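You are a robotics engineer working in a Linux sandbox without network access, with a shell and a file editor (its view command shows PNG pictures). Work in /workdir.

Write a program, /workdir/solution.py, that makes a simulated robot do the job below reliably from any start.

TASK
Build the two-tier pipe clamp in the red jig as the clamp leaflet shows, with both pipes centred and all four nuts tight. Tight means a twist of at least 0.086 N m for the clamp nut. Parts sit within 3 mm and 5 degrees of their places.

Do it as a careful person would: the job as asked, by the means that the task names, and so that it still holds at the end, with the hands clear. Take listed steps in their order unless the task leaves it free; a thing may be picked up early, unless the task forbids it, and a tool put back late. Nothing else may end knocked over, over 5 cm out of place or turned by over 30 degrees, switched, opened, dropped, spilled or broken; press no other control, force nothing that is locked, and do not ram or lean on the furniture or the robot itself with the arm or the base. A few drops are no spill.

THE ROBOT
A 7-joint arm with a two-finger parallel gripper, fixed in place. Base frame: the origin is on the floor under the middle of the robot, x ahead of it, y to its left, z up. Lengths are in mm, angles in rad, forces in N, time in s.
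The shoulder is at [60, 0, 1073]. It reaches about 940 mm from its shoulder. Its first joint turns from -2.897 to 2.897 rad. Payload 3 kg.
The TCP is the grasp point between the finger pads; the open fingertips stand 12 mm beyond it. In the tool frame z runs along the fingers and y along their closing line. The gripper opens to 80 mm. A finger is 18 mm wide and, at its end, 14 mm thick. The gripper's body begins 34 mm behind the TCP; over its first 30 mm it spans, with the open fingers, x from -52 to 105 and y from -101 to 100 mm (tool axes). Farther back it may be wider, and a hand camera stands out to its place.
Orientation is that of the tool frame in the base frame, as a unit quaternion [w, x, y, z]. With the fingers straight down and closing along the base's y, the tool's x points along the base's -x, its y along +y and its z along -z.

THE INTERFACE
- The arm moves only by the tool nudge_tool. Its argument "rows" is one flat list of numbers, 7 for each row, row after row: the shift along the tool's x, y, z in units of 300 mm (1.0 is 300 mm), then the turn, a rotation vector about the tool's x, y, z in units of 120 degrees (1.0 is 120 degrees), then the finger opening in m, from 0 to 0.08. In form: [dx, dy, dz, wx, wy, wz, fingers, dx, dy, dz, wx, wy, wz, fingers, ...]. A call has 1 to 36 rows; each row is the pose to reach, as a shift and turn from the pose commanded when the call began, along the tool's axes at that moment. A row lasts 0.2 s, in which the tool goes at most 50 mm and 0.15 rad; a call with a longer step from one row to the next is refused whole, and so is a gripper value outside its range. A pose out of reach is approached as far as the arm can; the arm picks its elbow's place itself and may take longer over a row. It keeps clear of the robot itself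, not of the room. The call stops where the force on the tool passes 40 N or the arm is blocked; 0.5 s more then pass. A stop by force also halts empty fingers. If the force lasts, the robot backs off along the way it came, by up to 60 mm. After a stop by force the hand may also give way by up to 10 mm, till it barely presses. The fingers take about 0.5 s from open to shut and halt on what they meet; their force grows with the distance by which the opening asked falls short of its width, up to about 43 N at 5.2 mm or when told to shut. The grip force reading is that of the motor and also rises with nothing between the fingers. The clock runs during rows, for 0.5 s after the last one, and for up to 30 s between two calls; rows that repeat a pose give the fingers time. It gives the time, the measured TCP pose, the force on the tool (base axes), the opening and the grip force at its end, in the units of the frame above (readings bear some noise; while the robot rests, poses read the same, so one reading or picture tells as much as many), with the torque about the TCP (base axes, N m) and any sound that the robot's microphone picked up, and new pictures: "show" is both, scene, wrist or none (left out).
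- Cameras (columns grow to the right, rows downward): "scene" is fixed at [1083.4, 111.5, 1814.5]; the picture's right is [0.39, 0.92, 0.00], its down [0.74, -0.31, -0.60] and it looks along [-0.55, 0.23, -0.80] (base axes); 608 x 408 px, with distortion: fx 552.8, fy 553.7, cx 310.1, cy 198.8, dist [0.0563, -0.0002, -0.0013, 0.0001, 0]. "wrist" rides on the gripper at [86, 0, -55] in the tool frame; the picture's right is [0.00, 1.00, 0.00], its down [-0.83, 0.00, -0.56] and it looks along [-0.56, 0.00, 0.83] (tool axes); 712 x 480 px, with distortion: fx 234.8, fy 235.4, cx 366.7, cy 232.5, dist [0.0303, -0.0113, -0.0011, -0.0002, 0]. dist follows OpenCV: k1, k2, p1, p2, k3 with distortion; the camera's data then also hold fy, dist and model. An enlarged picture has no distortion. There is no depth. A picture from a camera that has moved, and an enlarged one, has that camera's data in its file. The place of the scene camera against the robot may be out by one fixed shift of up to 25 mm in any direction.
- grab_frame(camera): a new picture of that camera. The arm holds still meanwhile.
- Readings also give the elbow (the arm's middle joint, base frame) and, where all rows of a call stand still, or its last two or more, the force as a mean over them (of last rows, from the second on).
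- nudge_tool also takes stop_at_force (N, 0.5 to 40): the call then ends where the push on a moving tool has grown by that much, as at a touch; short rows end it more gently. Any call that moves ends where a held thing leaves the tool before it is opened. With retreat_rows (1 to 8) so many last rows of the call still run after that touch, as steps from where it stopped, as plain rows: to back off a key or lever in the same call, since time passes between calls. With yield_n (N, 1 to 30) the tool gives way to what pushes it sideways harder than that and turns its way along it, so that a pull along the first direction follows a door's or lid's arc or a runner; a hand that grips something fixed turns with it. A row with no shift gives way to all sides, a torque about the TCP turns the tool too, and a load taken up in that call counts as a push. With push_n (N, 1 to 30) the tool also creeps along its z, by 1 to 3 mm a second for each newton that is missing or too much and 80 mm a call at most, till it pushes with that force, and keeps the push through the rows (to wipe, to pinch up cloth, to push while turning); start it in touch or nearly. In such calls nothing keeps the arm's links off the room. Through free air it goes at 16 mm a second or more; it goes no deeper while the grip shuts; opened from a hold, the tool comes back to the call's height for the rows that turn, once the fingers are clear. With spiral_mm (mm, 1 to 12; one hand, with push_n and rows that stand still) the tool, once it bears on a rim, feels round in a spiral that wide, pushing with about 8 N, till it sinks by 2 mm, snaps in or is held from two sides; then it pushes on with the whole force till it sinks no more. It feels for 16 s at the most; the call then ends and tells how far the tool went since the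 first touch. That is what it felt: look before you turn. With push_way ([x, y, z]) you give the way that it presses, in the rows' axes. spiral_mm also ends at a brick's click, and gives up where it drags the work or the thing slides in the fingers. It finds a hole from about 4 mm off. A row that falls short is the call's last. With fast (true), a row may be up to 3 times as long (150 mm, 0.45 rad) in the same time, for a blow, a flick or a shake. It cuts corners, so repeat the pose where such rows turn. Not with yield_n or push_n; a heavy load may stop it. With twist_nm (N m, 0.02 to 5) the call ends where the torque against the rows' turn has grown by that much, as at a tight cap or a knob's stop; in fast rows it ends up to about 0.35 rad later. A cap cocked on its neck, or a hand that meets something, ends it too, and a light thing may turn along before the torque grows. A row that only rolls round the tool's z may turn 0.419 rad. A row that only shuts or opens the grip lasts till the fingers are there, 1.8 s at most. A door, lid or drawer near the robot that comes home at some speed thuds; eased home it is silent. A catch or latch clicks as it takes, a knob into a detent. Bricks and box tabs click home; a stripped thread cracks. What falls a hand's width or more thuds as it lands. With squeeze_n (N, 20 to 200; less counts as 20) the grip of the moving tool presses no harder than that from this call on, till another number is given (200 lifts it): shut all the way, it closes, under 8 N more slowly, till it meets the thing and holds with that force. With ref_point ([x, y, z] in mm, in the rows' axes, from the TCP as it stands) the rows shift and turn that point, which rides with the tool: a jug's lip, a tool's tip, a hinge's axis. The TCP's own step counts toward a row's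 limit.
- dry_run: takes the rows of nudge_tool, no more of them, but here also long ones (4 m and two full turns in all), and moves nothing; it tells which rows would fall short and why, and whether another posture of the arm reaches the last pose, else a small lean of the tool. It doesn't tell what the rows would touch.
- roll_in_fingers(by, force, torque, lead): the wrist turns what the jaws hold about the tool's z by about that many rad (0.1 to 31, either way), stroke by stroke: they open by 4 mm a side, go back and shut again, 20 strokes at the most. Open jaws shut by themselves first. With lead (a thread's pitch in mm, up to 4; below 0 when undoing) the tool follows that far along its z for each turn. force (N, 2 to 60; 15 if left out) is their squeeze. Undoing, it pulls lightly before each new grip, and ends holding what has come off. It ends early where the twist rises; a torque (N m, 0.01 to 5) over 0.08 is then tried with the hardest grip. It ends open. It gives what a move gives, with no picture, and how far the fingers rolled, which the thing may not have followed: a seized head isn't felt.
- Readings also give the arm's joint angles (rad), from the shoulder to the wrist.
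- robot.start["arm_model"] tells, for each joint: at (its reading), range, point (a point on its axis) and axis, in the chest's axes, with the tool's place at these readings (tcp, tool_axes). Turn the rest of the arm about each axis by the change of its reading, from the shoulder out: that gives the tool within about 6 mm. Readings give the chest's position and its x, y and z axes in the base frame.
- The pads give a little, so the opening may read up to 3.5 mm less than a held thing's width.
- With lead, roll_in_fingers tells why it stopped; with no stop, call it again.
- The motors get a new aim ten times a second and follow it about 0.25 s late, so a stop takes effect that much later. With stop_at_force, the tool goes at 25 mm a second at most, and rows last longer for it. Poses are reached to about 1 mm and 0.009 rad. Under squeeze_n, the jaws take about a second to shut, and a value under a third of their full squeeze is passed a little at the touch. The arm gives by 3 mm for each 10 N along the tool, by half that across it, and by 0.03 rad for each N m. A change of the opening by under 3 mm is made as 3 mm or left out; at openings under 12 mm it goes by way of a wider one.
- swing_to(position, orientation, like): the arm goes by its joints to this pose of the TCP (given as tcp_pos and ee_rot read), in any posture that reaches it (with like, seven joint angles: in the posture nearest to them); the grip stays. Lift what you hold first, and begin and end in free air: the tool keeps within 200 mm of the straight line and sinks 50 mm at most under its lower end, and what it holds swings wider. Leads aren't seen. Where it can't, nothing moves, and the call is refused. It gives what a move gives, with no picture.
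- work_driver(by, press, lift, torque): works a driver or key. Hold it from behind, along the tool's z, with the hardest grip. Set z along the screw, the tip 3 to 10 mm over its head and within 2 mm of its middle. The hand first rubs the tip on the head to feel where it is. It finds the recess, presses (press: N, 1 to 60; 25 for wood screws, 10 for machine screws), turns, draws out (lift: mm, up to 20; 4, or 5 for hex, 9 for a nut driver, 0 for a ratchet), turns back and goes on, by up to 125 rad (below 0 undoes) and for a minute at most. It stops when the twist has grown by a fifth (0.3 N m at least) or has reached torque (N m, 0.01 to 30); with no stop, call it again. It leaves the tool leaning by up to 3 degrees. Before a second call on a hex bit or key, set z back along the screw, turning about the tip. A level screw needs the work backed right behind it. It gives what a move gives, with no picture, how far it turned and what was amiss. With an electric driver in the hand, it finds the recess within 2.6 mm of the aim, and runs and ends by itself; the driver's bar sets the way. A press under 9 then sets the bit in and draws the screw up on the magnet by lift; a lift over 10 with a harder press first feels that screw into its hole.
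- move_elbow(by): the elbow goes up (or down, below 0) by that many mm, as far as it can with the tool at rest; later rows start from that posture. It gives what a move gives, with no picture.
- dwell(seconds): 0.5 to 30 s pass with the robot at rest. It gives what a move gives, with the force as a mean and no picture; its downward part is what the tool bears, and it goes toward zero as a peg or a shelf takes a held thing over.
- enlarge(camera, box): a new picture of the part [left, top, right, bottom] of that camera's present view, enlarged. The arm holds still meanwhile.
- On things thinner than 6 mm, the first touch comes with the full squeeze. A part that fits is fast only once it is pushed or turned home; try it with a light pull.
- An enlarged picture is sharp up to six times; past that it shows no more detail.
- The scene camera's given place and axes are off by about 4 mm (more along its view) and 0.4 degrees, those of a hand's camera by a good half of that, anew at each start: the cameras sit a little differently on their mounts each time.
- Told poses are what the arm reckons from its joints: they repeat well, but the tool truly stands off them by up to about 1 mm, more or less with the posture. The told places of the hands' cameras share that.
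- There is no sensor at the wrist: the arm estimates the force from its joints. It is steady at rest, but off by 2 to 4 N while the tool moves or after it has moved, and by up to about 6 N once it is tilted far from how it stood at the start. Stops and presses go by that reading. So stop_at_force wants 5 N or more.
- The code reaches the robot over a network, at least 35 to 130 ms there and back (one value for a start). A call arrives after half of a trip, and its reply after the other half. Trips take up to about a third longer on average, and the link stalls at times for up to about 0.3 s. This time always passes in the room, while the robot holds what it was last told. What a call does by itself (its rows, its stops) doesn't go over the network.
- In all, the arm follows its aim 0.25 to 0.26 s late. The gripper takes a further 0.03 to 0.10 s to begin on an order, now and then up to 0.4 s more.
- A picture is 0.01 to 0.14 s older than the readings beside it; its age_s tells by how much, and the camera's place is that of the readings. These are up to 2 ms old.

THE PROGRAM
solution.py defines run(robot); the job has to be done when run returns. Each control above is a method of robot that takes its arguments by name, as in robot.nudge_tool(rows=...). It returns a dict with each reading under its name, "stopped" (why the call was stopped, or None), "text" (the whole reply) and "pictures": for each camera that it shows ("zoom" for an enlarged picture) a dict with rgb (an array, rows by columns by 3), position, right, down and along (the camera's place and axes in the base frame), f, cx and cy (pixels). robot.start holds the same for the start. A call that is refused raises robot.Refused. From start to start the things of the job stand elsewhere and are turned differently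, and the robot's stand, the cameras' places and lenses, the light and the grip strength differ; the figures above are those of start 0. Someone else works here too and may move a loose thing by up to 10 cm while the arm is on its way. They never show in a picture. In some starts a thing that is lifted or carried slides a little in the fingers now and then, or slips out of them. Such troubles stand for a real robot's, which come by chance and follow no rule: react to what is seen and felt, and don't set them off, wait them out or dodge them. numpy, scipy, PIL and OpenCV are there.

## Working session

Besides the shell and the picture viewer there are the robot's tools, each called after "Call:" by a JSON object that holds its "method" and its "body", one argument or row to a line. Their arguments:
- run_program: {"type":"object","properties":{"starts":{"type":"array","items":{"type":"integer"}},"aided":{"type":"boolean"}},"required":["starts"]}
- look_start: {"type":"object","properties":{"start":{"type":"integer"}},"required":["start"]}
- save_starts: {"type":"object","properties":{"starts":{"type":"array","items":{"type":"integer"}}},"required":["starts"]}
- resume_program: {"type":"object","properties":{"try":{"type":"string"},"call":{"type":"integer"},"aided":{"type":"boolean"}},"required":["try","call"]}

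Start 0 reads:
clock: 0.0
tcp_pos: [425.4, 232.8, 1016.4]
ee_rot: [0.0, -0.001, 1.0, 0.0]
wrist_force: [0.0, 0.0, 0.0]
ft_torque: [0.0, 0.0, 0.0]
finger_gap: 79.9
grip_force: 0.1
joint angles: [0.564, -0.272, 0.003, 2.52, 0.002, 0.894, 0.565]
elbow: [54.9, -3.0, 1400.1]
chest position: [0.2, 0.1, 1072.9]
chest axes: [[1.0, 0.0, 0.0], [0.0, 1.0, 0.0], [0.0, 0.0, 1.0]]
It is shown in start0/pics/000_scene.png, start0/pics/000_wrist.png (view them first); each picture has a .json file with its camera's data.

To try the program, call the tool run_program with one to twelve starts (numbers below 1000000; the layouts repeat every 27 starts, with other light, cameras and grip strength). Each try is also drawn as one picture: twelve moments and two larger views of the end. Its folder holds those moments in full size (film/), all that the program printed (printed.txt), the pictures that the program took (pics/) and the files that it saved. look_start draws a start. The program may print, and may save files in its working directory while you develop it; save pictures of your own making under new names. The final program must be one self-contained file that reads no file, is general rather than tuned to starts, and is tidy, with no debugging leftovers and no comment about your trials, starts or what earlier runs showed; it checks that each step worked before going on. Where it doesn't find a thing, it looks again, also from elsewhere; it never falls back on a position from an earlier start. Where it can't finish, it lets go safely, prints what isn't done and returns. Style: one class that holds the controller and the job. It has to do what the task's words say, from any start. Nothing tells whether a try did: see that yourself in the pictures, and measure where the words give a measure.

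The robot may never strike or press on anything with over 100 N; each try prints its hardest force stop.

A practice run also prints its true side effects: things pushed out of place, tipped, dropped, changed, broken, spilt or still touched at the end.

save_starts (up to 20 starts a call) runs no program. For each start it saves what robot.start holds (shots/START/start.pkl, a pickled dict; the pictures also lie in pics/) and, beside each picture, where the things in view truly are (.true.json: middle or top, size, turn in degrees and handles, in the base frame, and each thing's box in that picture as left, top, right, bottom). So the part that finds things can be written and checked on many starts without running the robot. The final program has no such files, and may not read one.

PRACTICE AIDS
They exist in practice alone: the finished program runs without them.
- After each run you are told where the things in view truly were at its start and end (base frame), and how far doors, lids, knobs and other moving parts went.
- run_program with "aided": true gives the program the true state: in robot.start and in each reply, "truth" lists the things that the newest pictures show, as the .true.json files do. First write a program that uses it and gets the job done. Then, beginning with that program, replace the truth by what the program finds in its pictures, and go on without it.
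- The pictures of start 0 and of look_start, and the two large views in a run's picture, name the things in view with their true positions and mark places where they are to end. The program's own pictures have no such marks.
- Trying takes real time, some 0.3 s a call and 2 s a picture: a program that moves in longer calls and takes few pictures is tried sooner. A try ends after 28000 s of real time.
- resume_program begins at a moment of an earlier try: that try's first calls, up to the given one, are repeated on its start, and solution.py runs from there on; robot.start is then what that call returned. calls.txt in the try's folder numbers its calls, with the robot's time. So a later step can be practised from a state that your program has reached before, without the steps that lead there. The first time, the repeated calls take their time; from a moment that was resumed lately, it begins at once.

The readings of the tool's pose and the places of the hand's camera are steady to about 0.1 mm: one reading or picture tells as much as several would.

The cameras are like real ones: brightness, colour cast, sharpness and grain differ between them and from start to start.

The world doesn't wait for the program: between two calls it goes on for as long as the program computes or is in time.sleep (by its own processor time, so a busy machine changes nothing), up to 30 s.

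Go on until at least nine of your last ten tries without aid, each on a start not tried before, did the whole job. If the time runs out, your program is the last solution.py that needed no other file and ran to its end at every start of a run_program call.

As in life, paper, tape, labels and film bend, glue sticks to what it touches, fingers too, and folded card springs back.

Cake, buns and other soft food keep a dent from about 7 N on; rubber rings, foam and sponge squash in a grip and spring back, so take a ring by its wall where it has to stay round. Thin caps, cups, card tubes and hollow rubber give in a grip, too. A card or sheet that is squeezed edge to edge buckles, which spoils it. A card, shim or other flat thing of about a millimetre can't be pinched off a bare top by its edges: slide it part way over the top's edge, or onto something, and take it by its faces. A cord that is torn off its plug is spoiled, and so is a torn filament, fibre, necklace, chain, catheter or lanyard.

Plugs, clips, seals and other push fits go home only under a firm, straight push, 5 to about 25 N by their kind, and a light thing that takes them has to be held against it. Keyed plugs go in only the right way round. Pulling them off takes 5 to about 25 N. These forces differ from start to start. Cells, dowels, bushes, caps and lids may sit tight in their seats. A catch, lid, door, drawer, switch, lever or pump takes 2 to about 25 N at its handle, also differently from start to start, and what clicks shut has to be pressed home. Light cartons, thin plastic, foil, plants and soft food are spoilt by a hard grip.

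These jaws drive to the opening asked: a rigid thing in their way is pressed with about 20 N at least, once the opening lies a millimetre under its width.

```bash
cd /workdir; ls -laR . | head -50; cat start0/pics/*.json; nproc; python3 -c "import cv2, scipy, numpy; print(cv2.__version__, scipy.__version__, numpy.__version__)"
```

```text
.:
total 16
drwxr-xr-x  4 agent agent 4096 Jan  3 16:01 .
drwxr-xr-x 22 root  root  4096 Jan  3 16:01 ..
drwxr-xr-x  2 agent agent 4096 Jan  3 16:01 pics
drwxr-xr-x  3 agent agent 4096 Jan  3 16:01 start0

./pics:
total 8
drwxr-xr-x 2 agent agent 4096 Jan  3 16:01 .
drwxr-xr-x 4 agent agent 4096 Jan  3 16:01 ..

./start0:
total 12
drwxr-xr-x 3 agent agent 4096 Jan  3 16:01 .
drwxr-xr-x 4 agent agent 4096 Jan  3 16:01 ..
drwxr-xr-x 2 agent agent 4096 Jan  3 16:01 pics

./start0/pics:
total 836
drwxr-xr-x 2 agent agent   4096 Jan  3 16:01 .
drwxr-xr-x 3 agent agent   4096 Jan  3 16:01 ..
-rw-r--r-- 1 agent agent    274 Jan  1  1970 000_scene.json
-rw-r--r-- 1 agent agent 357157 Jan  1  1970 000_scene.png
-rw-r--r-- 1 agent agent    271 Jan  1  1970 000_wrist.json
-rw-r--r-- 1 agent agent 477207 Jan  1  1970 000_wrist.png
{"position": [1083.4, 111.5, 1814.5], "right": [0.3851, 0.9229, 0.0], "down": [0.7382, -0.308, -0.6002], "along": [-0.5539, 0.2312, -0.7999], "f": 552.8, "cx": 310.1, "cy": 198.8, "fy": 553.7, "dist": [0.0563, -0.0002, -0.0013, 0.0001, 0], "model": "radial", "age_s": 0.119}{"position": [340.8, 232.7, 1070.2], "right": [-0.0007, 1.0, 0.0003], "down": [0.828, 0.0004, 0.5609], "along": [0.5609, 0.0006, -0.828], "f": 234.8, "cx": 366.7, "cy": 232.5, "fy": 235.4, "dist": [0.0303, -0.0113, -0.0011, -0.0002, 0], "model": "radial", "age_s": 0.127}2
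4.12.0 1.16.1 2.3.5
```

View /workdir/start0/pics/000_scene.png

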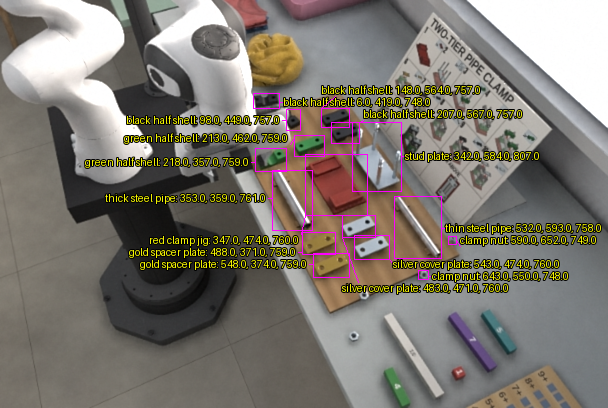

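View /workdir/start0/pics/000_wrist.png

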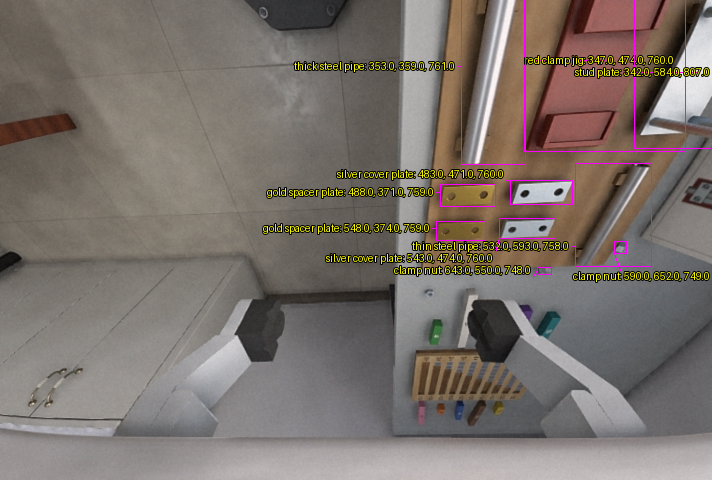

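Call:
{"method": "save_starts", "body": {
  "starts": [0,1,2,3,4,5,6,7,8,9,10,11,12,13,14,15,16,17,18,19]
}}

```text
shots/0: start.pkl, pics/000_scene.true.json, pics/000_wrist.true.json
shots/1: start.pkl, pics/000_scene.true.json, pics/000_wrist.true.json
shots/2: start.pkl, pics/000_scene.true.json, pics/000_wrist.true.json
shots/3: start.pkl, pics/000_scene.true.json, pics/000_wrist.true.json
shots/4: start.pkl, pics/000_scene.true.json, pics/000_wrist.true.json
shots/5: start.pkl, pics/000_scene.true.json, pics/000_wrist.true.json
shots/6: start.pkl, pics/000_scene.true.json, pics/000_wrist.true.json
shots/7: start.pkl, pics/000_scene.true.json, pics/000_wrist.true.json
shots/8: start.pkl, pics/000_scene.true.json, pics/000_wrist.true.json
shots/9: start.pkl, pics/000_scene.true.json, pics/000_wrist.true.json
shots/10: start.pkl, pics/000_scene.true.json, pics/000_wrist.true.json
shots/11: start.pkl, pics/000_scene.true.json, pics/000_wrist.true.json
shots/12: start.pkl, pics/000_scene.true.json, pics/000_wrist.true.json
shots/13: start.pkl, pics/000_scene.true.json, pics/000_wrist.true.json
shots/14: start.pkl, pics/000_scene.true.json, pics/000_wrist.true.json
shots/15: start.pkl, pics/000_scene.true.json, pics/000_wrist.true.json
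shots/16: start.pkl, pics/000_scene.true.json, pics/000_wrist.true.json
shots/17: start.pkl, pics/000_scene.true.json, pics/000_wrist.true.json
shots/18: start.pkl, pics/000_scene.true.json, pics/000_wrist.true.json
shots/19: start.pkl, pics/000_scene.true.json, pics/000_wrist.true.json
```

Call:
{"method": "look_start", "body": {
  "start": 1
}}

```text
clock: 0.0
tcp_pos: [408.2, -280.5, 1035.1]
ee_rot: [0.0, -0.001, 1.0, 0.0]
wrist_force: [0.0, 0.0, 0.0]
ft_torque: [0.0, 0.0, 0.0]
finger_gap: 80.0
grip_force: 0.1
joint angles: [0.255, -0.414, -0.892, 2.438, -0.379, 1.005, -0.386]
elbow: [-1.1, -82.0, 1382.8]
chest position: [-0.0, -0.1, 1073.1]
chest axes: [[1.0, 0.0002, 0.0], [-0.0002, 1.0, 0.0], [0.0, 0.0, 1.0]]
pictures: runs/002_start1/pics/000_scene.png, runs/002_start1/pics/000_wrist.png
```

```bash
cd /workdir; cat shots/0/pics/000_scene.true.json; echo; python3 -c "
import pickle
d=pickle.load(open('shots/0/start.pkl','rb'))
for k,v in d.items():
    if k=='pictures':
        for c,p in v.items(): print(c,{a:(b if a!='rgb' else b.shape) for a,b in p.items()})
    else: print(k,v)
"
```

```text
{"time_s": 0.0, "things": [{"name": "red clamp jig", "centre": [347.0, 474.0, 760.0], "size": [156.0, 88.0, 22.0], "yaw": 3.0, "tilt": 0, "foot_top_z": [749.0, 771.0], "box": [305, 154, 367, 215]}, {"name": "stud plate", "centre": [342.0, 584.0, 807.0], "size": [130.0, 60.0, 96.0], "yaw": 3.0, "tilt": 0, "foot_top_z": [759.0, 855.0], "box": [352, 122, 401, 191]}, {"name": "green half shell", "centre": [218.0, 357.0, 759.0], "size": [30.0, 70.0, 20.0], "yaw": 3.0, "tilt": 0, "foot_top_z": [749.0, 769.0], "box": [255, 148, 286, 171]}, {"name": "thick steel pipe", "centre": [353.0, 359.0, 761.0], "size": [25.0, 25.0, 170.0], "yaw": -88.0, "tilt": 90, "foot_top_z": [749.0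, 774.0], "box": [272, 170, 312, 230]}, {"name": "green half shell", "centre": [213.0, 462.0, 759.0], "size": [30.0, 70.0, 20.0], "yaw": 3.0, "tilt": 180, "foot_top_z": [749.0, 769.0], "box": [294, 135, 324, 156]}, {"name": "gold spacer plate", "centre": [488.0, 371.0, 759.0], "size": [30.0, 70.0, 4.0], "yaw": 3.0, "tilt": 0, "foot_top_z": [757.0, 761.0], "box": [302, 232, 335, 254]}, {"name": "gold spacer plate", "centre": [548.0, 374.0, 759.0], "size": [30.0, 70.0, 4.0], "yaw": 3.0, "tilt": 0, "foot_top_z": [757.0, 761.0], "box": [313, 253, 349, 277]}, {"name": "black half shell", "centre": [98.0, 449.0, 757.0], "size": [30.0, 70.0, 16.0], "yaw": 104.0, "tilt": 0, "foot_top_z": [749.0, 765.0], "box": [286, 109, 300, 130]}, {"name": "black half shell", "centre": [6.0, 419.0, 748.0], "size": [30.0, 70.0, 16.0], "yaw": -13.0, "tilt": 0, "foot_top_z": [740.0, 756.0], "box": [253, 93, 279, 108]}, {"name": "thin steel pipe", "centre": [532.0, 593.0, 758.0], "size": [18.0, 18.0, 170.0], "yaw": 93.0, "tilt": 90, "foot_top_z": [749.0, 767.0], "box": [394, 196, 441, 258]}, {"name": "black half shell", "centre": [207.0, 567.0, 757.0], "size": [30.0, 70.0, 16.0], "yaw": 3.0, "tilt": 180, "foot_top_z": [749.0, 765.0], "box": [331, 122, 359, 143]}, {"name": "black half shell", "centre": [148.0, 564.0, 757.0], "size": [30.0, 70.0, 16.0], "yaw": 3.0, "tilt": 180, "foot_top_z": [749.0, 765.0], "box": [321, 108, 349, 127]}, {"name": "silver cover plate", "centre": [483.0, 471.0, 760.0], "size": [30.0, 70.0, 7.0], "yaw": 3.0, "tilt": 0, "foot_top_z": [757.0, 764.0], "box": [342, 215, 375, 237]}, {"name": "silver cover plate", "centre": [543.0, 474.0, 760.0], "size": [30.0, 70.0, 7.0], "yaw": 3.0, "tilt": 0, "foot_top_z": [757.0, 764.0], "box": [354, 235, 389, 259]}, {"name": "clamp nut",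 "centre": [643.0, 550.0, 748.0], "size": [17.0, 20.0, 8.0], "yaw": -12.0, "tilt": 32, "foot_top_z": [739.0, 757.0], "box": [418, 270, 428, 279]}, {"name": "clamp nut", "centre": [590.0, 652.0, 749.0], "size": [17.0, 20.0, 8.0], "yaw": -106.0, "tilt": 44, "foot_top_z": [739.0, 759.0], "box": [448, 236, 456, 244]}]}
stopped None
text clock: 0.0
tcp_pos: [425.4, 232.8, 1016.4]
ee_rot: [0.0, -0.001, 1.0, 0.0]
wrist_force: [0.0, 0.0, 0.0]
ft_torque: [0.0, 0.0, 0.0]
finger_gap: 79.9
grip_force: 0.1
joint angles: [0.564, -0.272, 0.003, 2.52, 0.002, 0.894, 0.565]
elbow: [54.9, -3.0, 1400.1]
chest position: [0.2, 0.1, 1072.9]
chest axes: [[1.0, 0.0, 0.0], [0.0, 1.0, 0.0], [0.0, 0.0, 1.0]]
clock 0.0
tcp_pos [425.4, 232.8, 1016.4]
ee_rot [0.0, -0.001, 1.0, 0.0]
wrist_force [0.0, 0.0, 0.0]
ft_torque [0.0, 0.0, 0.0]
finger_gap 79.9
grip_force 0.1
joint angles [0.564, -0.272, 0.003, 2.52, 0.002, 0.894, 0.565]
elbow [54.9, -3.0, 1400.1]
chest position [0.2, 0.1, 1072.9]
chest axes [[1.0, 0.0, 0.0], [0.0, 1.0, 0.0], [0.0, 0.0, 1.0]]
scene {'position': array([1083.4,  111.5, 1814.5]), 'right': array([0.3851, 0.9229, 0.    ]), 'down': array([ 0.7382, -0.308 , -0.6002]), 'along': array([-0.5539,  0.2312, -0.7999]), 'f': 552.8, 'cx': 310.1, 'cy': 198.8, 'fy': 553.7, 'dist': array([ 0.0563, -0.0002, -0.0013,  0.0001,  0.    ]), 'model': 'radial', 'age_s': 0.119, 'rgb': (408, 608, 3)}
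wrist {'position': array([ 340.8,  232.7, 1070.2]), 'right': array([-7.e-04,  1.e+00,  3.e-04]), 'down': array([8.280e-01, 4.000e-04, 5.609e-01]), 'along': array([ 5.609e-01,  6.000e-04, -8.280e-01]), 'f': 234.8, 'cx': 366.7, 'cy': 232.5, 'fy': 235.4, 'dist': array([ 0.0303, -0.0113, -0.0011, -0.0002,  0.    ]), 'model': 'radial', 'age_s': 0.127, 'rgb': (480, 712, 3)}
arm_model {'at': [0.56444, -0.27262, 0.00297, 2.52008, 0.00087, 0.89413, 0.56584], 'range': [[-2.86234, 2.86234], [-1.72788, 1.72788], [-2.86234, 2.86234], [0.10472, 3.03687], [-2.86234, 2.86234], [-0.57596, 3.12414], [-3.64774, 2.07694]], 'point': [[60.0, 0.0, 0.0], [60.0, 0.0, 0.0], [-11.9, -45.5, 304.3], [55.1, -2.8, 326.5], [351.2, 185.7, 150.4], [351.2, 185.7, 150.4], [425.5, 233.0, 43.4]], 'axis': [[0.0, 0.0, 1.0], [-0.535, 0.8449, 0.0], [-0.2275, -0.1441, 0.963], [-0.5374, 0.8433, -0.0008], [0.6578, 0.4186, -0.6262], [-0.5369, 0.8437, -0.0001], [0.0001, -0.0001, -1.0]], 'slides': [False, False, False, False, False, False, False], 'tcp': [425.5, 232.9, -56.6], 'tool_axes': [[-1.0, -0.001, -0.0001], [-0.001, 1.0, -0.0001], [0.0001, -0.0001, -1.0]]}
```

View /workdir/runs/002_start1/pics/000_scene.png

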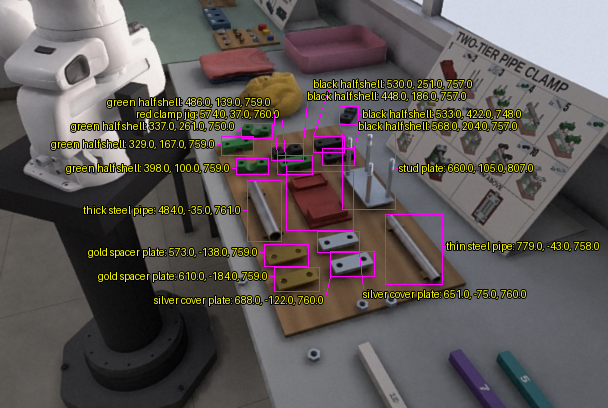

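Call:
{"method": "save_starts", "body": {
  "starts": [20,21,22,23,24,25,26,27,28,29]
}}

```text
shots/20: start.pkl, pics/000_scene.true.json, pics/000_wrist.true.json
shots/21: start.pkl, pics/000_scene.true.json, pics/000_wrist.true.json
shots/22: start.pkl, pics/000_scene.true.json, pics/000_wrist.true.json
shots/23: start.pkl, pics/000_scene.true.json, pics/000_wrist.true.json
shots/24: start.pkl, pics/000_scene.true.json, pics/000_wrist.true.json
shots/25: start.pkl, pics/000_scene.true.json, pics/000_wrist.true.json
shots/26: start.pkl, pics/000_scene.true.json, pics/000_wrist.true.json
shots/27: start.pkl, pics/000_scene.true.json, pics/000_wrist.true.json
shots/28: start.pkl, pics/000_scene.true.json, pics/000_wrist.true.json
shots/29: start.pkl, pics/000_scene.true.json, pics/000_wrist.true.json
```

```bash
cd /workdir; mkdir -p dev tmp; cat > dev/mont.py <<'E'
import pickle, numpy as np, cv2, json
ims=[]
for s in range(30):
    d=pickle.load(open(f'shots/{s}/start.pkl','rb'))
    im=d['pictures']['scene']['rgb'][:,:,::-1].copy()
    cv2.putText(im,str(s),(5,25),0,0.9,(0,255,255),2)
    ims.append(im)
    t=json.load(open(f'shots/{s}/pics/000_scene.true.json'))['things']
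    j=[x for x in t if 'jig' in x['name']]
    print(s,d['tcp_pos'],d['pictures']['scene']['position'],j[0]['centre'],j[0]['yaw'],len(t), d['chest position'])
for k in range(0,30,6):
    cv2.imwrite(f'tmp/m{k}.png',np.vstack([np.hstack(ims[k:k+3]),np.hstack(ims[k+3:k+6])]))
E
python3 dev/mont.py
```

```text
0 [425.4, 232.8, 1016.4] [1083.4  111.5 1814.5] [347.0, 474.0, 760.0] 3.0 16 [0.2, 0.1, 1072.9]
1 [408.2, -280.5, 1035.1] [ 806.  -697.2 1367.4] [574.0, 37.0, 760.0] -51.0 16 [-0.0, -0.1, 1073.1]
2 [539.7, 72.2, 995.1] [ 889.8   83.7 1549.9] [376.0, 487.0, 760.0] -1.0 16 [0.0, 0.0, 1073.1]
3 [309.6, 410.3, 1039.6] [-335.2  233.3 1433.7] [250.0, 650.0, 760.0] 6.0 16 [-0.1, -0.0, 1073.1]
4 [385.8, 251.6, 1047.8] [ 924.8  254.1 1358.1] [203.0, 595.0, 760.0] 6.0 16 [-0.1, -0.1, 1073.0]
5 [63.6, 460.7, 1081.9] [ 793.4  192.  1547.3] [237.0, 441.0, 760.0] -1.0 16 [-0.1, -0.0, 1073.0]
6 [543.4, 62.0, 992.6] [-235.3  517.4 1487.5] [450.0, 528.0, 760.0] -43.0 16 [-0.0, -0.0, 1073.0]
7 [247.1, 351.8, 1053.2] [ 823.6  189.9 1500.6] [201.0, 488.0, 760.0] 6.0 16 [0.1, -0.1, 1073.0]
8 [-82.6, 478.6, 1064.8] [1235.   215.  1668.5] [238.0, 542.0, 760.0] 176.0 16 [-0.1, 0.1, 1072.9]
9 [48.5, 414.4, 1045.6] [ 899.3  298.4 1512.8] [185.0, 471.0, 760.0] 6.0 16 [0.1, -0.1, 1073.0]
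10 [141.1, 491.8, 1024.8] [ 476.8 -152.8 1508.1] [331.0, 527.0, 760.0] -41.0 16 [0.0, -0.1, 1072.9]
11 [157.3, 527.9, 993.2] [ 862.1   17.2 1527.8] [384.0, 426.0, 760.0] -7.0 16 [0.1, 0.1, 1072.8]
12 [190.2, 354.9, 1003.5] [ 885.1  334.  1452.9] [243.0, 614.0, 760.0] -1.0 16 [0.2, 0.1, 1073.2]
13 [402.8, 55.3, 1026.2] [ 679.   -11.7 1563.5] [416.0, 558.0, 760.0] -47.0 16 [0.0, -0.1, 1073.0]
14 [268.2, 359.7, 1031.8] [ 926.   156.  1463.7] [306.0, 437.0, 760.0] -4.0 16 [0.0, -0.0, 1072.9]
15 [-16.7, 488.7, 1054.2] [1004.4  301.2 1396.8] [303.0, 559.0, 760.0] 4.0 16 [0.1, 0.0, 1073.1]
16 [133.3, 499.8, 1059.9] [ 804.    27.9 1537.2] [276.0, 478.0, 760.0] -2.0 16 [-0.2, 0.2, 1073.0]
17 [-5.4, 538.5, 1043.5] [ 387.4 -258.3 1474.6] [385.0, 492.0, 760.0] -47.0 16 [0.2, -0.0, 1073.0]
18 [421.3, 91.1, 1071.5] [ 660.1   19.9 1595.9] [376.0, 610.0, 760.0] -1.0 16 [-0.1, -0.1, 1073.0]
19 [438.0, 328.4, 1083.7] [-368.2  232.  1654. ] [156.0, 531.0, 760.0] -5.0 16 [0.1, -0.2, 1072.7]
20 [502.7, 14.4, 1040.6] [1020.6  -49.  1428. ] [441.0, 425.0, 760.0] -4.0 16 [0.2, 0.1, 1073.1]
21 [79.0, 491.7, 1056.5] [ 403.2  -89.3 1636.5] [266.0, 494.0, 760.0] -47.0 16 [0.1, 0.1, 1073.0]
22 [-98.3, 472.7, 1043.5] [1222.9  -58.1 1536.5] [286.0, 575.0, 760.0] -2.0 16 [-0.2, -0.1, 1073.1]
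23 [312.0, 464.9, 1096.9] [ 927.5 -126.8 1412.9] [418.0, 408.0, 760.0] -7.0 16 [-0.2, -0.1, 1073.0]
24 [494.9, 108.8, 1015.0] [ 732.1  109.6 1628.7] [250.0, 474.0, 760.0] 0.0 16 [-0.2, 0.2, 1073.0]
25 [2.3, 434.6, 1009.8] [ 822.7  353.1 1539. ] [263.0, 610.0, 760.0] 6.0 16 [0.2, 0.2, 1073.1]
26 [386.5, 386.1, 1061.3] [-473.5  225.8 1401.7] [188.0, 566.0, 760.0] 5.0 16 [0.1, -0.0, 1073.0]
27 [319.0, 402.8, 1081.2] [ 801.3  173.4 1594.7] [347.0, 474.0, 760.0] 3.0 16 [0.2, -0.1, 1073.0]
28 [387.1, 292.5, 1045.3] [ 736.7 -579.6 1543.3] [574.0, 36.0, 760.0] -51.0 16 [0.1, -0.0, 1073.1]
29 [190.1, 331.4, 1014.8] [1027.4   60.4 1357.8] [376.0, 488.0, 760.0] -1.0 16 [0.1, 0.1, 1073.0]
```

View /workdir/tmp/m0.png

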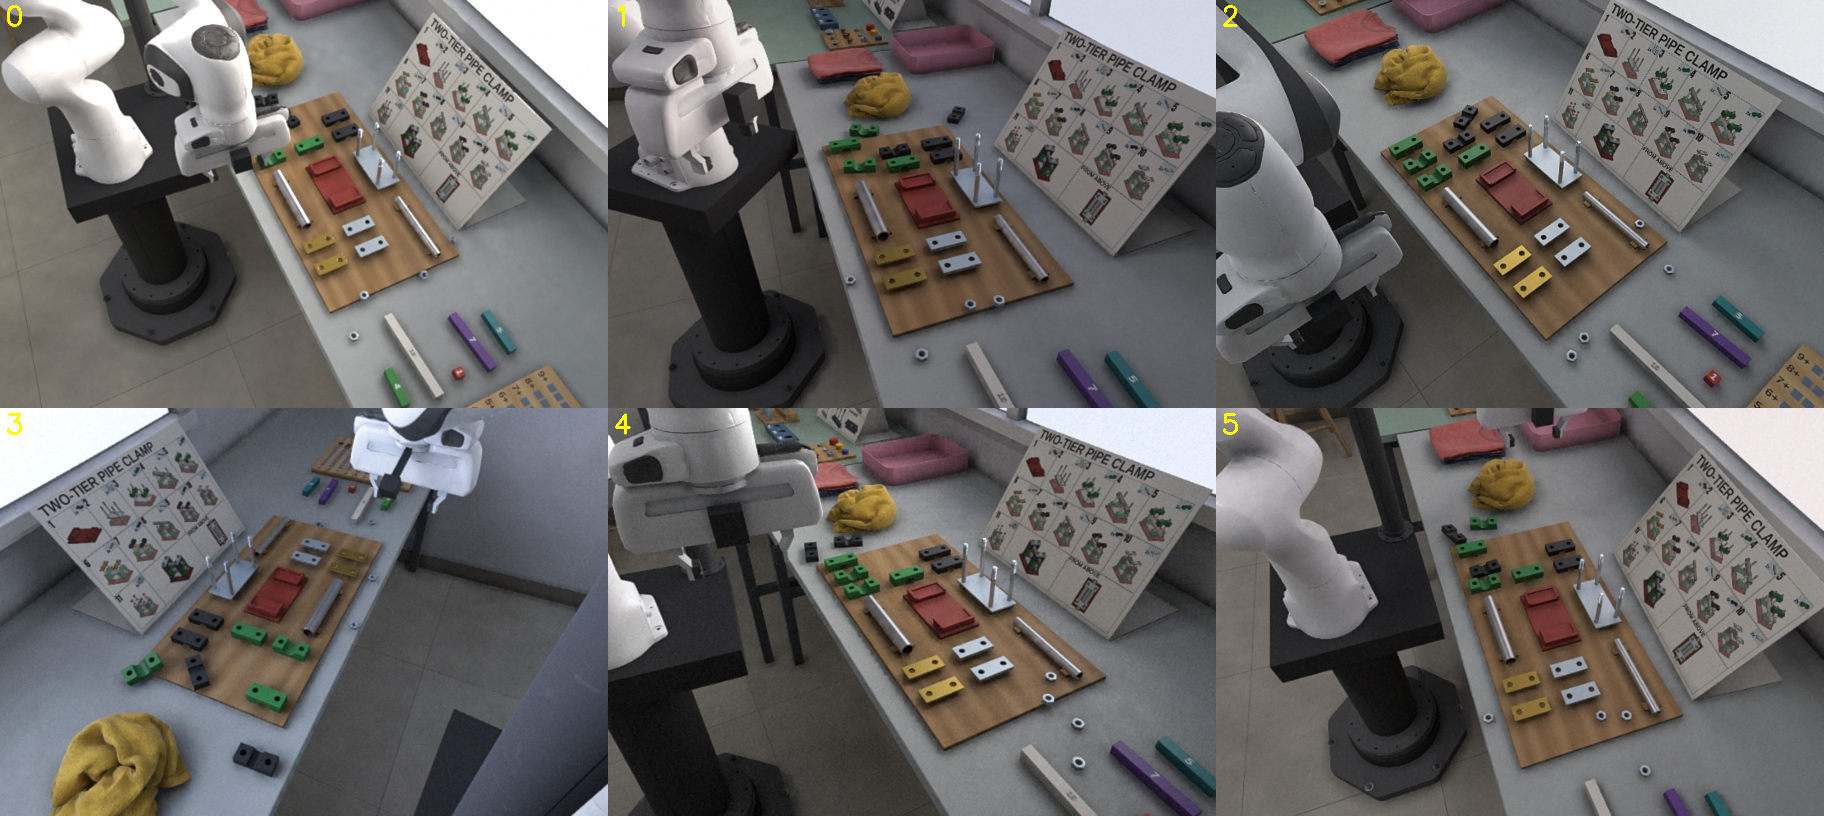

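View /workdir/tmp/m6.png

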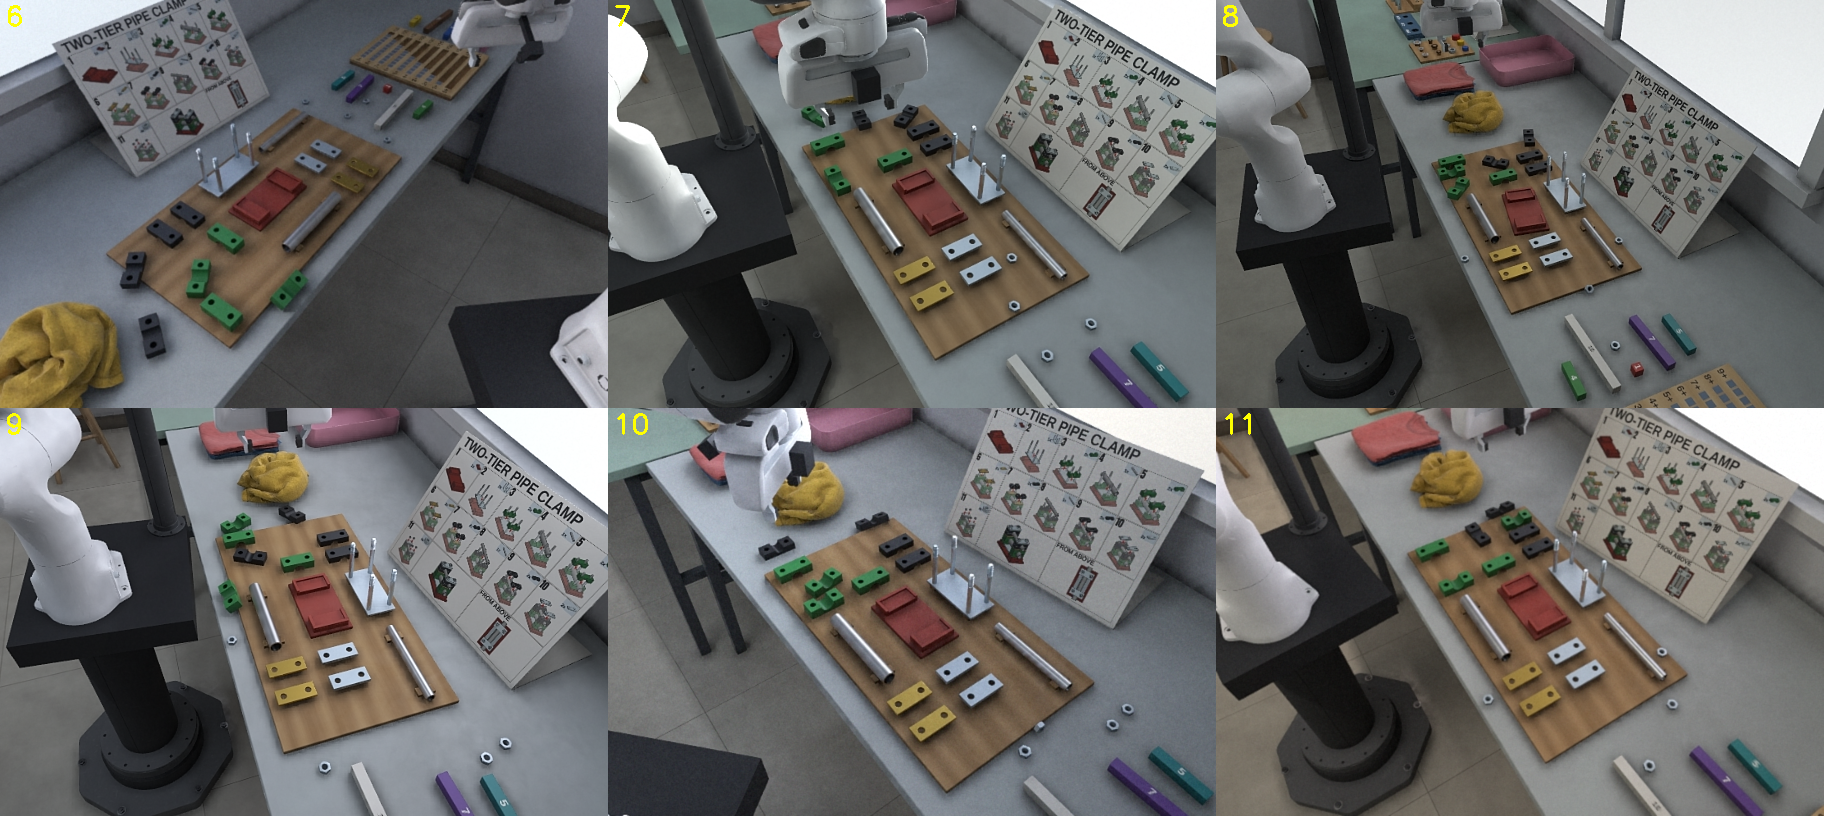

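```bash
cd /workdir; cat > dev/truthrel.py <<'E'
import json, numpy as np
for s in range(27):
    t=json.load(open(f'shots/{s}/pics/000_scene.true.json'))['things']
    t2=json.load(open(f'shots/{s}/pics/000_wrist.true.json'))['things']
    for x in t2:
        if not any(x['centre']==y['centre'] for y in t): t.append(x)
    j=[x for x in t if 'jig' in x['name']][0]
    a=np.radians(j['yaw']); R=np.array([[np.cos(a),np.sin(a)],[-np.sin(a),np.cos(a)]])
    out=[]
    for x in t:
        p=R@(np.array(x['centre'][:2])-j['centre'][:2])
        n=''.join(w[0] for w in x['name'].split()) if 'pipe' not in x['name'] else x['name'].split()[0]
        out.append(f"{n}({p[0]:.0f},{p[1]:.0f},{x['centre'][2]:.0f},y{(x['yaw']-j['yaw']+180)%360-180:.0f},t{x['tilt']})")
    print(s,' '.join(out[1:]))
E
python3 dev/truthrel.py
```

```text
0 sp(1,110,807,y0,t0) ghs(-135,-110,759,y0,t0) thick(-0,-115,761,y-91,t90) ghs(-134,-5,759,y0,t180) gsp(135,-110,759,y0,t0) gsp(195,-110,759,y0,t0) bhs(-250,-12,757,y101,t0) bhs(-343,-37,748,y-16,t0) thin(191,109,758,y90,t90) bhs(-135,100,757,y0,t180) bhs(-194,100,757,y0,t180) scp(136,-10,760,y0,t0) scp(196,-10,760,y0,t0) cn(300,60,748,y-15,t32) cn(252,165,749,y-109,t44)
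1 sp(1,110,807,y0,t0) ghs(-160,-97,759,y-15,t0) ghs(-323,-43,750,y-29,t0) thick(-1,-115,761,y-91,t90) ghs(-255,-109,759,y0,t180) ghs(-135,-4,759,y0,t180) gsp(135,-111,759,y0,t0) gsp(194,-111,759,y0,t0) bhs(-195,-4,757,y0,t0) bhs(-325,210,748,y50,t0) thin(191,109,758,y90,t90) bhs(-134,100,757,y0,t180) bhs(-194,100,757,y0,t180) scp(135,-11,760,y0,t0) scp(195,-11,760,y0,t0)
2 sp(0,110,807,y0,t0) ghs(-134,-110,759,y0,t0) ghs(-194,-110,759,y0,t0) thick(1,-115,761,y-90,t90) ghs(-254,-110,759,y0,t180) ghs(-135,-5,759,y0,t180) gsp(136,-110,759,y0,t0) gsp(196,-109,759,y0,t0) bhs(-195,-5,757,y0,t0) bhs(-254,55,757,y-154,t0) thin(190,111,758,y90,t90) bhs(-135,100,757,y0,t180) bhs(-195,100,757,y0,t180) scp(135,-10,760,y0,t0) scp(195,-9,760,y0,t0)
3 sp(1,111,807,y0,t0) ghs(-135,-99,759,y0,t0) ghs(-292,140,759,y-122,t14) thick(-1,-115,761,y-91,t90) ghs(-257,-108,759,y0,t180) ghs(-135,-4,759,y0,t180) gsp(134,-111,759,y0,t0) gsp(193,-111,759,y0,t0) bhs(-257,41,757,y139,t0) bhs(-362,-143,748,y2,t0) thin(190,109,758,y90,t90) bhs(-134,102,757,y0,t180) bhs(-194,102,757,y0,t180) scp(135,-11,760,y0,t0) scp(195,-11,760,y0,t0)
4 sp(-1,110,807,y0,t0) ghs(-135,-110,759,y0,t0) ghs(-196,-110,759,y0,t0) thick(-0,-116,761,y-91,t90) ghs(-255,-110,759,y0,t180) ghs(-135,-6,759,y0,t180) gsp(134,-111,759,y0,t0) gsp(195,-110,759,y0,t0) bhs(-358,-54,748,y-21,t0) bhs(-352,-150,748,y-105,t0) thin(190,110,758,y90,t90) bhs(-135,100,757,y0,t180) bhs(-196,100,757,y0,t180) scp(135,-10,760,y0,t0) scp(195,-10,760,y0,t0)
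5 sp(0,110,807,y0,t0) ghs(-134,-110,759,y0,t0) ghs(-348,-55,750,y-14,t0) thick(1,-115,761,y-90,t90) ghs(-254,-110,759,y0,t180) ghs(-135,-5,759,y0,t180) gsp(136,-110,759,y0,t0) gsp(196,-109,759,y0,t0) bhs(-180,-96,757,y6,t0) bhs(-328,-139,752,y-69,t19) thin(190,111,758,y90,t90) bhs(-135,100,757,y0,t180) bhs(-195,100,757,y0,t180) scp(135,-10,760,y0,t0) scp(195,-10,760,y0,t0)
6 sp(0,110,807,y0,t0) ghs(-150,-173,755,y90,t21) ghs(-230,-30,759,y125,t0) thick(-0,-115,761,y-91,t90) ghs(-256,-110,759,y0,t180) ghs(-135,-5,759,y0,t180) gsp(135,-111,759,y0,t0) gsp(195,-111,759,y0,t0) bhs(-350,-41,748,y150,t0) bhs(-286,81,757,y129,t0) thin(191,109,758,y90,t90) bhs(-134,100,757,y0,t180) bhs(-195,100,757,y0,t180) scp(135,-10,760,y0,t0) scp(195,-11,760,y0,t0)
7 sp(0,110,807,y0,t0) ghs(-140,-137,759,y-90,t0) ghs(-374,-90,750,y-67,t0) thick(-0,-116,761,y-91,t90) ghs(-255,-110,759,y0,t180) ghs(-135,-5,759,y0,t180) gsp(135,-111,759,y0,t0) gsp(195,-111,759,y0,t0) bhs(-259,91,757,y-146,t0) bhs(-302,-5,755,y-100,t11) thin(191,110,758,y90,t90) bhs(-134,100,757,y0,t180) bhs(-195,100,757,y0,t180) scp(136,-10,760,y0,t0) scp(195,-10,760,y0,t0)
8 sp(34,-113,807,y-170,t0) ghs(124,148,759,y55,t0) ghs(199,157,759,y8,t0) thick(-7,109,761,y100,t90) ghs(245,149,759,y-170,t180) ghs(147,24,759,y-170,t180) gsp(-138,80,759,y-170,t0) gsp(-197,69,759,y-170,t0) bhs(318,-90,757,y-99,t0) bhs(218,30,757,y-33,t0) thin(-153,-147,758,y-80,t90) bhs(165,-79,757,y-170,t180) bhs(224,-69,757,y-170,t180) scp(-120,-18,760,y-170,t0) scp(-179,-30,760,y-170,t0)
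9 sp(1,111,807,y0,t0) ghs(-79,-169,756,y92,t26) ghs(-324,-103,750,y-156,t0) thick(1,-115,761,y-90,t90) ghs(-254,-111,759,y0,t180) ghs(-134,-5,759,y0,t180) gsp(136,-109,759,y0,t0) gsp(196,-109,759,y0,t0) bhs(-187,-99,757,y149,t0) bhs(-317,36,753,y113,t8) thin(190,111,758,y90,t90) bhs(-135,100,757,y0,t180) bhs(-195,100,757,y0,t180) scp(136,-9,760,y0,t0) scp(195,-8,760,y0,t0)
10 sp(1,111,807,y0,t0) ghs(-135,-110,759,y0,t0) ghs(-184,-81,759,y-170,t0) thick(0,-115,761,y-91,t90) ghs(-255,-109,759,y0,t180) ghs(-135,-5,759,y0,t180) gsp(135,-110,759,y0,t0) gsp(195,-110,759,y0,t0) bhs(-299,109,754,y173,t21) bhs(-349,-100,748,y-180,t0) thin(191,110,758,y90,t90) bhs(-135,100,757,y0,t180) bhs(-194,100,757,y0,t180) scp(135,-10,760,y0,t0) scp(196,-10,760,y0,t0)
11 sp(-0,110,807,y0,t0) ghs(-136,-110,759,y0,t0) ghs(-244,107,759,y178,t0) thick(-0,-115,761,y-90,t90) ghs(-256,-110,759,y0,t180) ghs(-135,-6,759,y0,t180) gsp(134,-110,759,y0,t0) gsp(195,-110,759,y0,t0) bhs(-249,4,757,y-86,t0) bhs(-304,96,753,y5,t18) thin(189,110,758,y90,t90) bhs(-135,100,757,y0,t180) bhs(-196,100,757,y0,t180) scp(134,-10,760,y0,t0) scp(195,-10,760,y0,t0)
12 sp(0,110,807,y0,t0) ghs(-169,-107,759,y-3,t0) ghs(-375,-69,750,y-168,t0) thick(0,-115,761,y-90,t90) ghs(-255,-110,759,y0,t180) ghs(-135,-5,759,y0,t180) gsp(135,-110,759,y0,t0) gsp(195,-110,759,y0,t0) bhs(-263,105,757,y-35,t0) bhs(-275,-4,757,y161,t0) thin(190,110,758,y90,t90) bhs(-135,100,757,y0,t180) bhs(-195,100,757,y0,t180) scp(135,-10,760,y0,t0) scp(195,-10,760,y0,t0)
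13 sp(1,110,807,y0,t0) ghs(-139,-132,759,y-47,t0) ghs(-355,-111,750,y-78,t0) thick(-0,-115,761,y-91,t90) ghs(-255,-109,759,y0,t180) ghs(-134,-5,759,y0,t180) gsp(135,-111,759,y0,t0) gsp(195,-111,759,y0,t0) bhs(-335,-1,748,y160,t0) bhs(-259,132,757,y31,t0) thin(191,109,758,y90,t90) bhs(-134,101,757,y0,t180) bhs(-195,101,757,y0,t180) scp(135,-11,760,y0,t0) scp(195,-11,760,y0,t0)
14 sp(-1,110,807,y0,t0) ghs(-136,-110,759,y0,t0) ghs(-196,-110,759,y0,t0) thick(-0,-114,761,y-90,t90) ghs(-255,-109,759,y0,t180) ghs(-135,-4,759,y0,t180) gsp(135,-110,759,y0,t0) gsp(195,-110,759,y0,t0) bhs(-274,58,757,y-138,t0) bhs(-341,-59,748,y-23,t0) thin(190,111,758,y90,t90) bhs(-135,101,757,y0,t180) bhs(-195,101,757,y0,t180) scp(135,-10,760,y0,t0) scp(195,-9,760,y0,t0)
15 sp(1,110,807,y0,t0) ghs(-26,-171,756,y113,t15) ghs(-338,-17,750,y-6,t0) thick(0,-114,761,y-91,t90) ghs(-255,-108,759,y0,t180) ghs(-135,-4,759,y0,t180) gsp(135,-111,759,y0,t0) gsp(195,-111,759,y0,t0) bhs(-329,90,748,y102,t0) bhs(-201,-4,757,y111,t0) thin(190,110,758,y90,t90) bhs(-134,101,757,y0,t180) bhs(-194,101,757,y0,t180) scp(135,-10,760,y0,t0) scp(195,-11,760,y0,t0)
16 sp(0,110,807,y0,t0) ghs(-102,-175,755,y-108,t14) ghs(-188,-164,758,y32,t13) thick(-1,-114,761,y-91,t90) ghs(-256,-108,759,y0,t180) ghs(-135,-4,759,y0,t180) gsp(134,-110,759,y0,t0) gsp(194,-111,759,y0,t0) bhs(-363,156,748,y148,t0) bhs(-292,-30,757,y72,t14) thin(190,109,758,y90,t90) bhs(-135,101,757,y0,t180) bhs(-195,102,757,y0,t180) scp(134,-10,760,y0,t0) scp(195,-11,760,y0,t0)
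17 sp(1,110,807,y0,t0) ghs(-136,-110,759,y0,t0) ghs(-190,-145,759,y-172,t0) thick(0,-115,761,y-91,t90) ghs(-255,-109,759,y0,t180) ghs(-134,-5,759,y0,t180) gsp(135,-111,759,y0,t0) gsp(195,-111,759,y0,t0) bhs(-275,124,757,y-137,t0) bhs(-320,-41,752,y-152,t18) thin(191,109,758,y90,t90) bhs(-134,101,757,y0,t180) bhs(-195,101,757,y0,t180) scp(135,-11,760,y0,t0) scp(195,-11,760,y0,t0)
18 sp(1,110,807,y0,t0) ghs(-136,-109,759,y0,t0) ghs(-360,-97,750,y55,t0) thick(-1,-115,761,y-91,t90) ghs(-256,-108,759,y0,t180) ghs(-135,-4,759,y0,t180) gsp(134,-112,759,y0,t0) gsp(194,-112,759,y0,t0) bhs(-277,124,757,y-43,t0) bhs(-211,-19,757,y-159,t0) thin(191,108,758,y90,t90) bhs(-134,101,757,y0,t180) bhs(-194,102,757,y0,t180) scp(135,-12,760,y0,t0) scp(195,-12,760,y0,t0)
19 sp(0,110,807,y0,t0) ghs(-133,-161,759,y22,t14) ghs(-196,-110,759,y0,t0) thick(-1,-115,761,y-91,t90) ghs(-256,-109,759,y0,t180) ghs(-135,-5,759,y0,t180) gsp(134,-111,759,y0,t0) gsp(194,-110,759,y0,t0) bhs(-195,-4,757,y0,t0) bhs(-342,-99,748,y124,t0) thin(190,109,758,y90,t90) bhs(-135,101,757,y0,t180) bhs(-196,101,757,y0,t180) scp(134,-10,760,y0,t0) scp(195,-11,760,y0,t0)
20 sp(0,110,807,y0,t0) ghs(-122,-168,757,y109,t17) ghs(-188,-98,759,y-83,t0) thick(-0,-114,761,y-91,t90) ghs(-255,-109,759,y0,t180) ghs(-135,-4,759,y0,t180) gsp(135,-110,759,y0,t0) gsp(195,-111,759,y0,t0) bhs(-360,-141,748,y-123,t0) bhs(-246,159,757,y163,t0) thin(191,110,758,y90,t90) bhs(-134,101,757,y0,t180) bhs(-194,101,757,y0,t180) scp(135,-10,760,y0,t0) scp(195,-10,760,y0,t0)
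21 sp(-0,110,807,y0,t0) ghs(-135,-111,759,y0,t0) ghs(-197,-31,759,y11,t0) thick(0,-115,761,y-90,t90) ghs(-254,-111,759,y0,t180) ghs(-136,-6,759,y0,t180) gsp(135,-110,759,y0,t0) gsp(196,-110,759,y0,t0) bhs(-356,-61,748,y78,t0) bhs(-270,39,757,y-8,t0) thin(190,110,758,y90,t90) bhs(-135,99,757,y0,t180) bhs(-195,99,757,y0,t180) scp(135,-10,760,y0,t0) scp(195,-9,760,y0,t0)
22 sp(-1,110,807,y0,t0) ghs(-134,-111,759,y0,t0) ghs(-194,-111,759,y0,t0) thick(0,-115,761,y-90,t90) ghs(-254,-111,759,y0,t180) ghs(-135,-6,759,y0,t180) gsp(135,-109,759,y0,t0) gsp(195,-109,759,y0,t0) bhs(-281,103,757,y147,t0) bhs(-361,-86,748,y-176,t0) thin(189,111,758,y90,t90) bhs(-136,99,757,y0,t180) bhs(-196,99,757,y0,t180) scp(135,-9,760,y0,t0) scp(195,-9,760,y0,t0)
23 sp(-1,111,807,y0,t0) ghs(-134,-111,759,y0,t0) ghs(-333,101,750,y-72,t0) thick(1,-115,761,y-90,t90) ghs(-254,-112,759,y0,t180) ghs(-135,-6,759,y0,t180) gsp(135,-108,759,y0,t0) gsp(196,-108,759,y0,t0) bhs(-338,-131,748,y-157,t0) bhs(-235,16,757,y95,t0) thin(189,112,758,y91,t90) bhs(-136,99,757,y0,t180) bhs(-197,99,757,y0,t180) scp(135,-9,760,y0,t0) scp(194,-8,760,y0,t0)
24 sp(1,110,807,y0,t0) ghs(-117,-105,759,y-174,t0) ghs(-279,-36,759,y-77,t0) thick(-1,-115,761,y-91,t90) ghs(-256,-108,759,y0,t180) ghs(-135,-4,759,y0,t180) gsp(134,-111,759,y0,t0) gsp(194,-111,759,y0,t0) bhs(-350,52,748,y168,t0) bhs(-342,-100,748,y-98,t0) thin(191,109,758,y90,t90) bhs(-135,101,757,y0,t180) bhs(-195,101,757,y0,t180) scp(135,-11,760,y0,t0) scp(195,-11,760,y0,t0)
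25 sp(0,110,807,y0,t0) ghs(-136,-109,759,y0,t0) ghs(-284,133,759,y-94,t0) thick(-1,-116,761,y-91,t90) ghs(-256,-109,759,y0,t180) ghs(-135,-5,759,y0,t180) gsp(134,-111,759,y0,t0) gsp(194,-111,759,y0,t0) bhs(-196,-5,757,y0,t0) bhs(-275,54,757,y-71,t0) thin(190,109,758,y90,t90) bhs(-135,101,757,y0,t180) bhs(-195,101,757,y0,t180) scp(135,-11,760,y0,t0) scp(195,-11,760,y0,t0)
26 sp(1,109,807,y0,t0) ghs(-147,-135,759,y-167,t0) ghs(-350,82,750,y3,t0) thick(-1,-115,761,y-91,t90) ghs(-256,-108,759,y0,t180) ghs(-136,-4,759,y0,t180) gsp(134,-111,759,y0,t0) gsp(194,-112,759,y0,t0) bhs(-352,-64,748,y-157,t0) bhs(-206,3,757,y-133,t0) thin(190,108,758,y90,t90) bhs(-135,101,757,y0,t180) bhs(-195,101,757,y0,t180) scp(134,-12,760,y0,t0) scp(195,-12,760,y0,t0)
```

```bash
cd /workdir; cat > dev/base.py <<'E'
import numpy as np, cv2, json, pickle
from scipy.spatial.transform import Rotation as Rot
def quatR(q): return Rot.from_quat([q[1],q[2],q[3],q[0]]).as_matrix()
def Rquat(R):
    q=Rot.from_matrix(R).as_quat(); return [float(q[3]),float(q[0]),float(q[1]),float(q[2])]
def Rz(a): return Rot.from_rotvec([0,0,a]).as_matrix()
DOWN=np.diag([-1.,1.,-1.])
class Arm:
    def __init__(s,robot):
        s.r=robot; s.take(robot.start); s.g=min(80,robot.start['finger_gap'])
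    def take(s,rep):
        s.last=rep; s.p=np.array(rep['tcp_pos'],float); s.R=quatR(rep['ee_rot']); return rep
    def move(s,p=None,R=None,g=None,step=45,hold=0,**kw):
        p=s.p if p is None else np.array(p,float); R=s.R if R is None else R
        if g is not None: s.g=g
        d=s.R.T@(p-s.p); w=Rot.from_matrix(s.R.T@R).as_rotvec()
        n=int(max(1,np.ceil(np.linalg.norm(d)/step),np.ceil(np.linalg.norm(w)/0.14)))
        rows=[]
        for i in list(range(1,n+1))+[n]*hold:
            rows+=list(d*i/n/300)+list(w*i/n/np.radians(120))+[s.g/1000]
        return s.take(s.r.nudge_tool(rows=[float(x) for x in rows],**kw))
def savepic(name,p):
    cv2.imwrite(name+'.png',p['rgb'][:,:,::-1])
    pickle.dump(p,open(name+'.pkl','wb'))
E
cat dev/base.py > solution.py; cat >> solution.py <<'E'
def run(robot):
    a=Arm(robot)
    print(robot.start.keys())
    t=robot.start['truth']
    print(t if not isinstance(t,list) else t[0])
    z=robot.enlarge(camera='scene',box=[385,20,608,260]); savepic('z0',z['pictures']['zoom'])
    print(z['text'], {k:v for k,v in z['pictures']['zoom'].items() if k!='rgb'}, z['pictures']['zoom']['rgb'].shape)
    jig=np.array([574,37,760.]); yaw=np.radians(-51)
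    ex=np.array([np.cos(yaw),np.sin(yaw),0]); ey=np.array([-ex[1],ex[0],0])
    R=Rz(yaw+np.pi/2)@DOWN
    a.move(jig+ey*0+[0,0,300],R)
    # tilt so that the camera looks more level
    R2=R@Rot.from_rotvec([0,-0.35,0]).as_matrix()
    r=a.move(jig+ey*100+[0,0,260],R2,show='both'); print(r['text'])
    savepic('w0',r['pictures']['wrist'])
    k=0
    for y in range(0,300,100):
      for x in range(130,580,150):
        z=robot.enlarge(camera='wrist',box=[x,y,x+150,y+101]); savepic(f'zz{k}',z['pictures']['zoom']);k+=1
E
```

```text
(no output)
```

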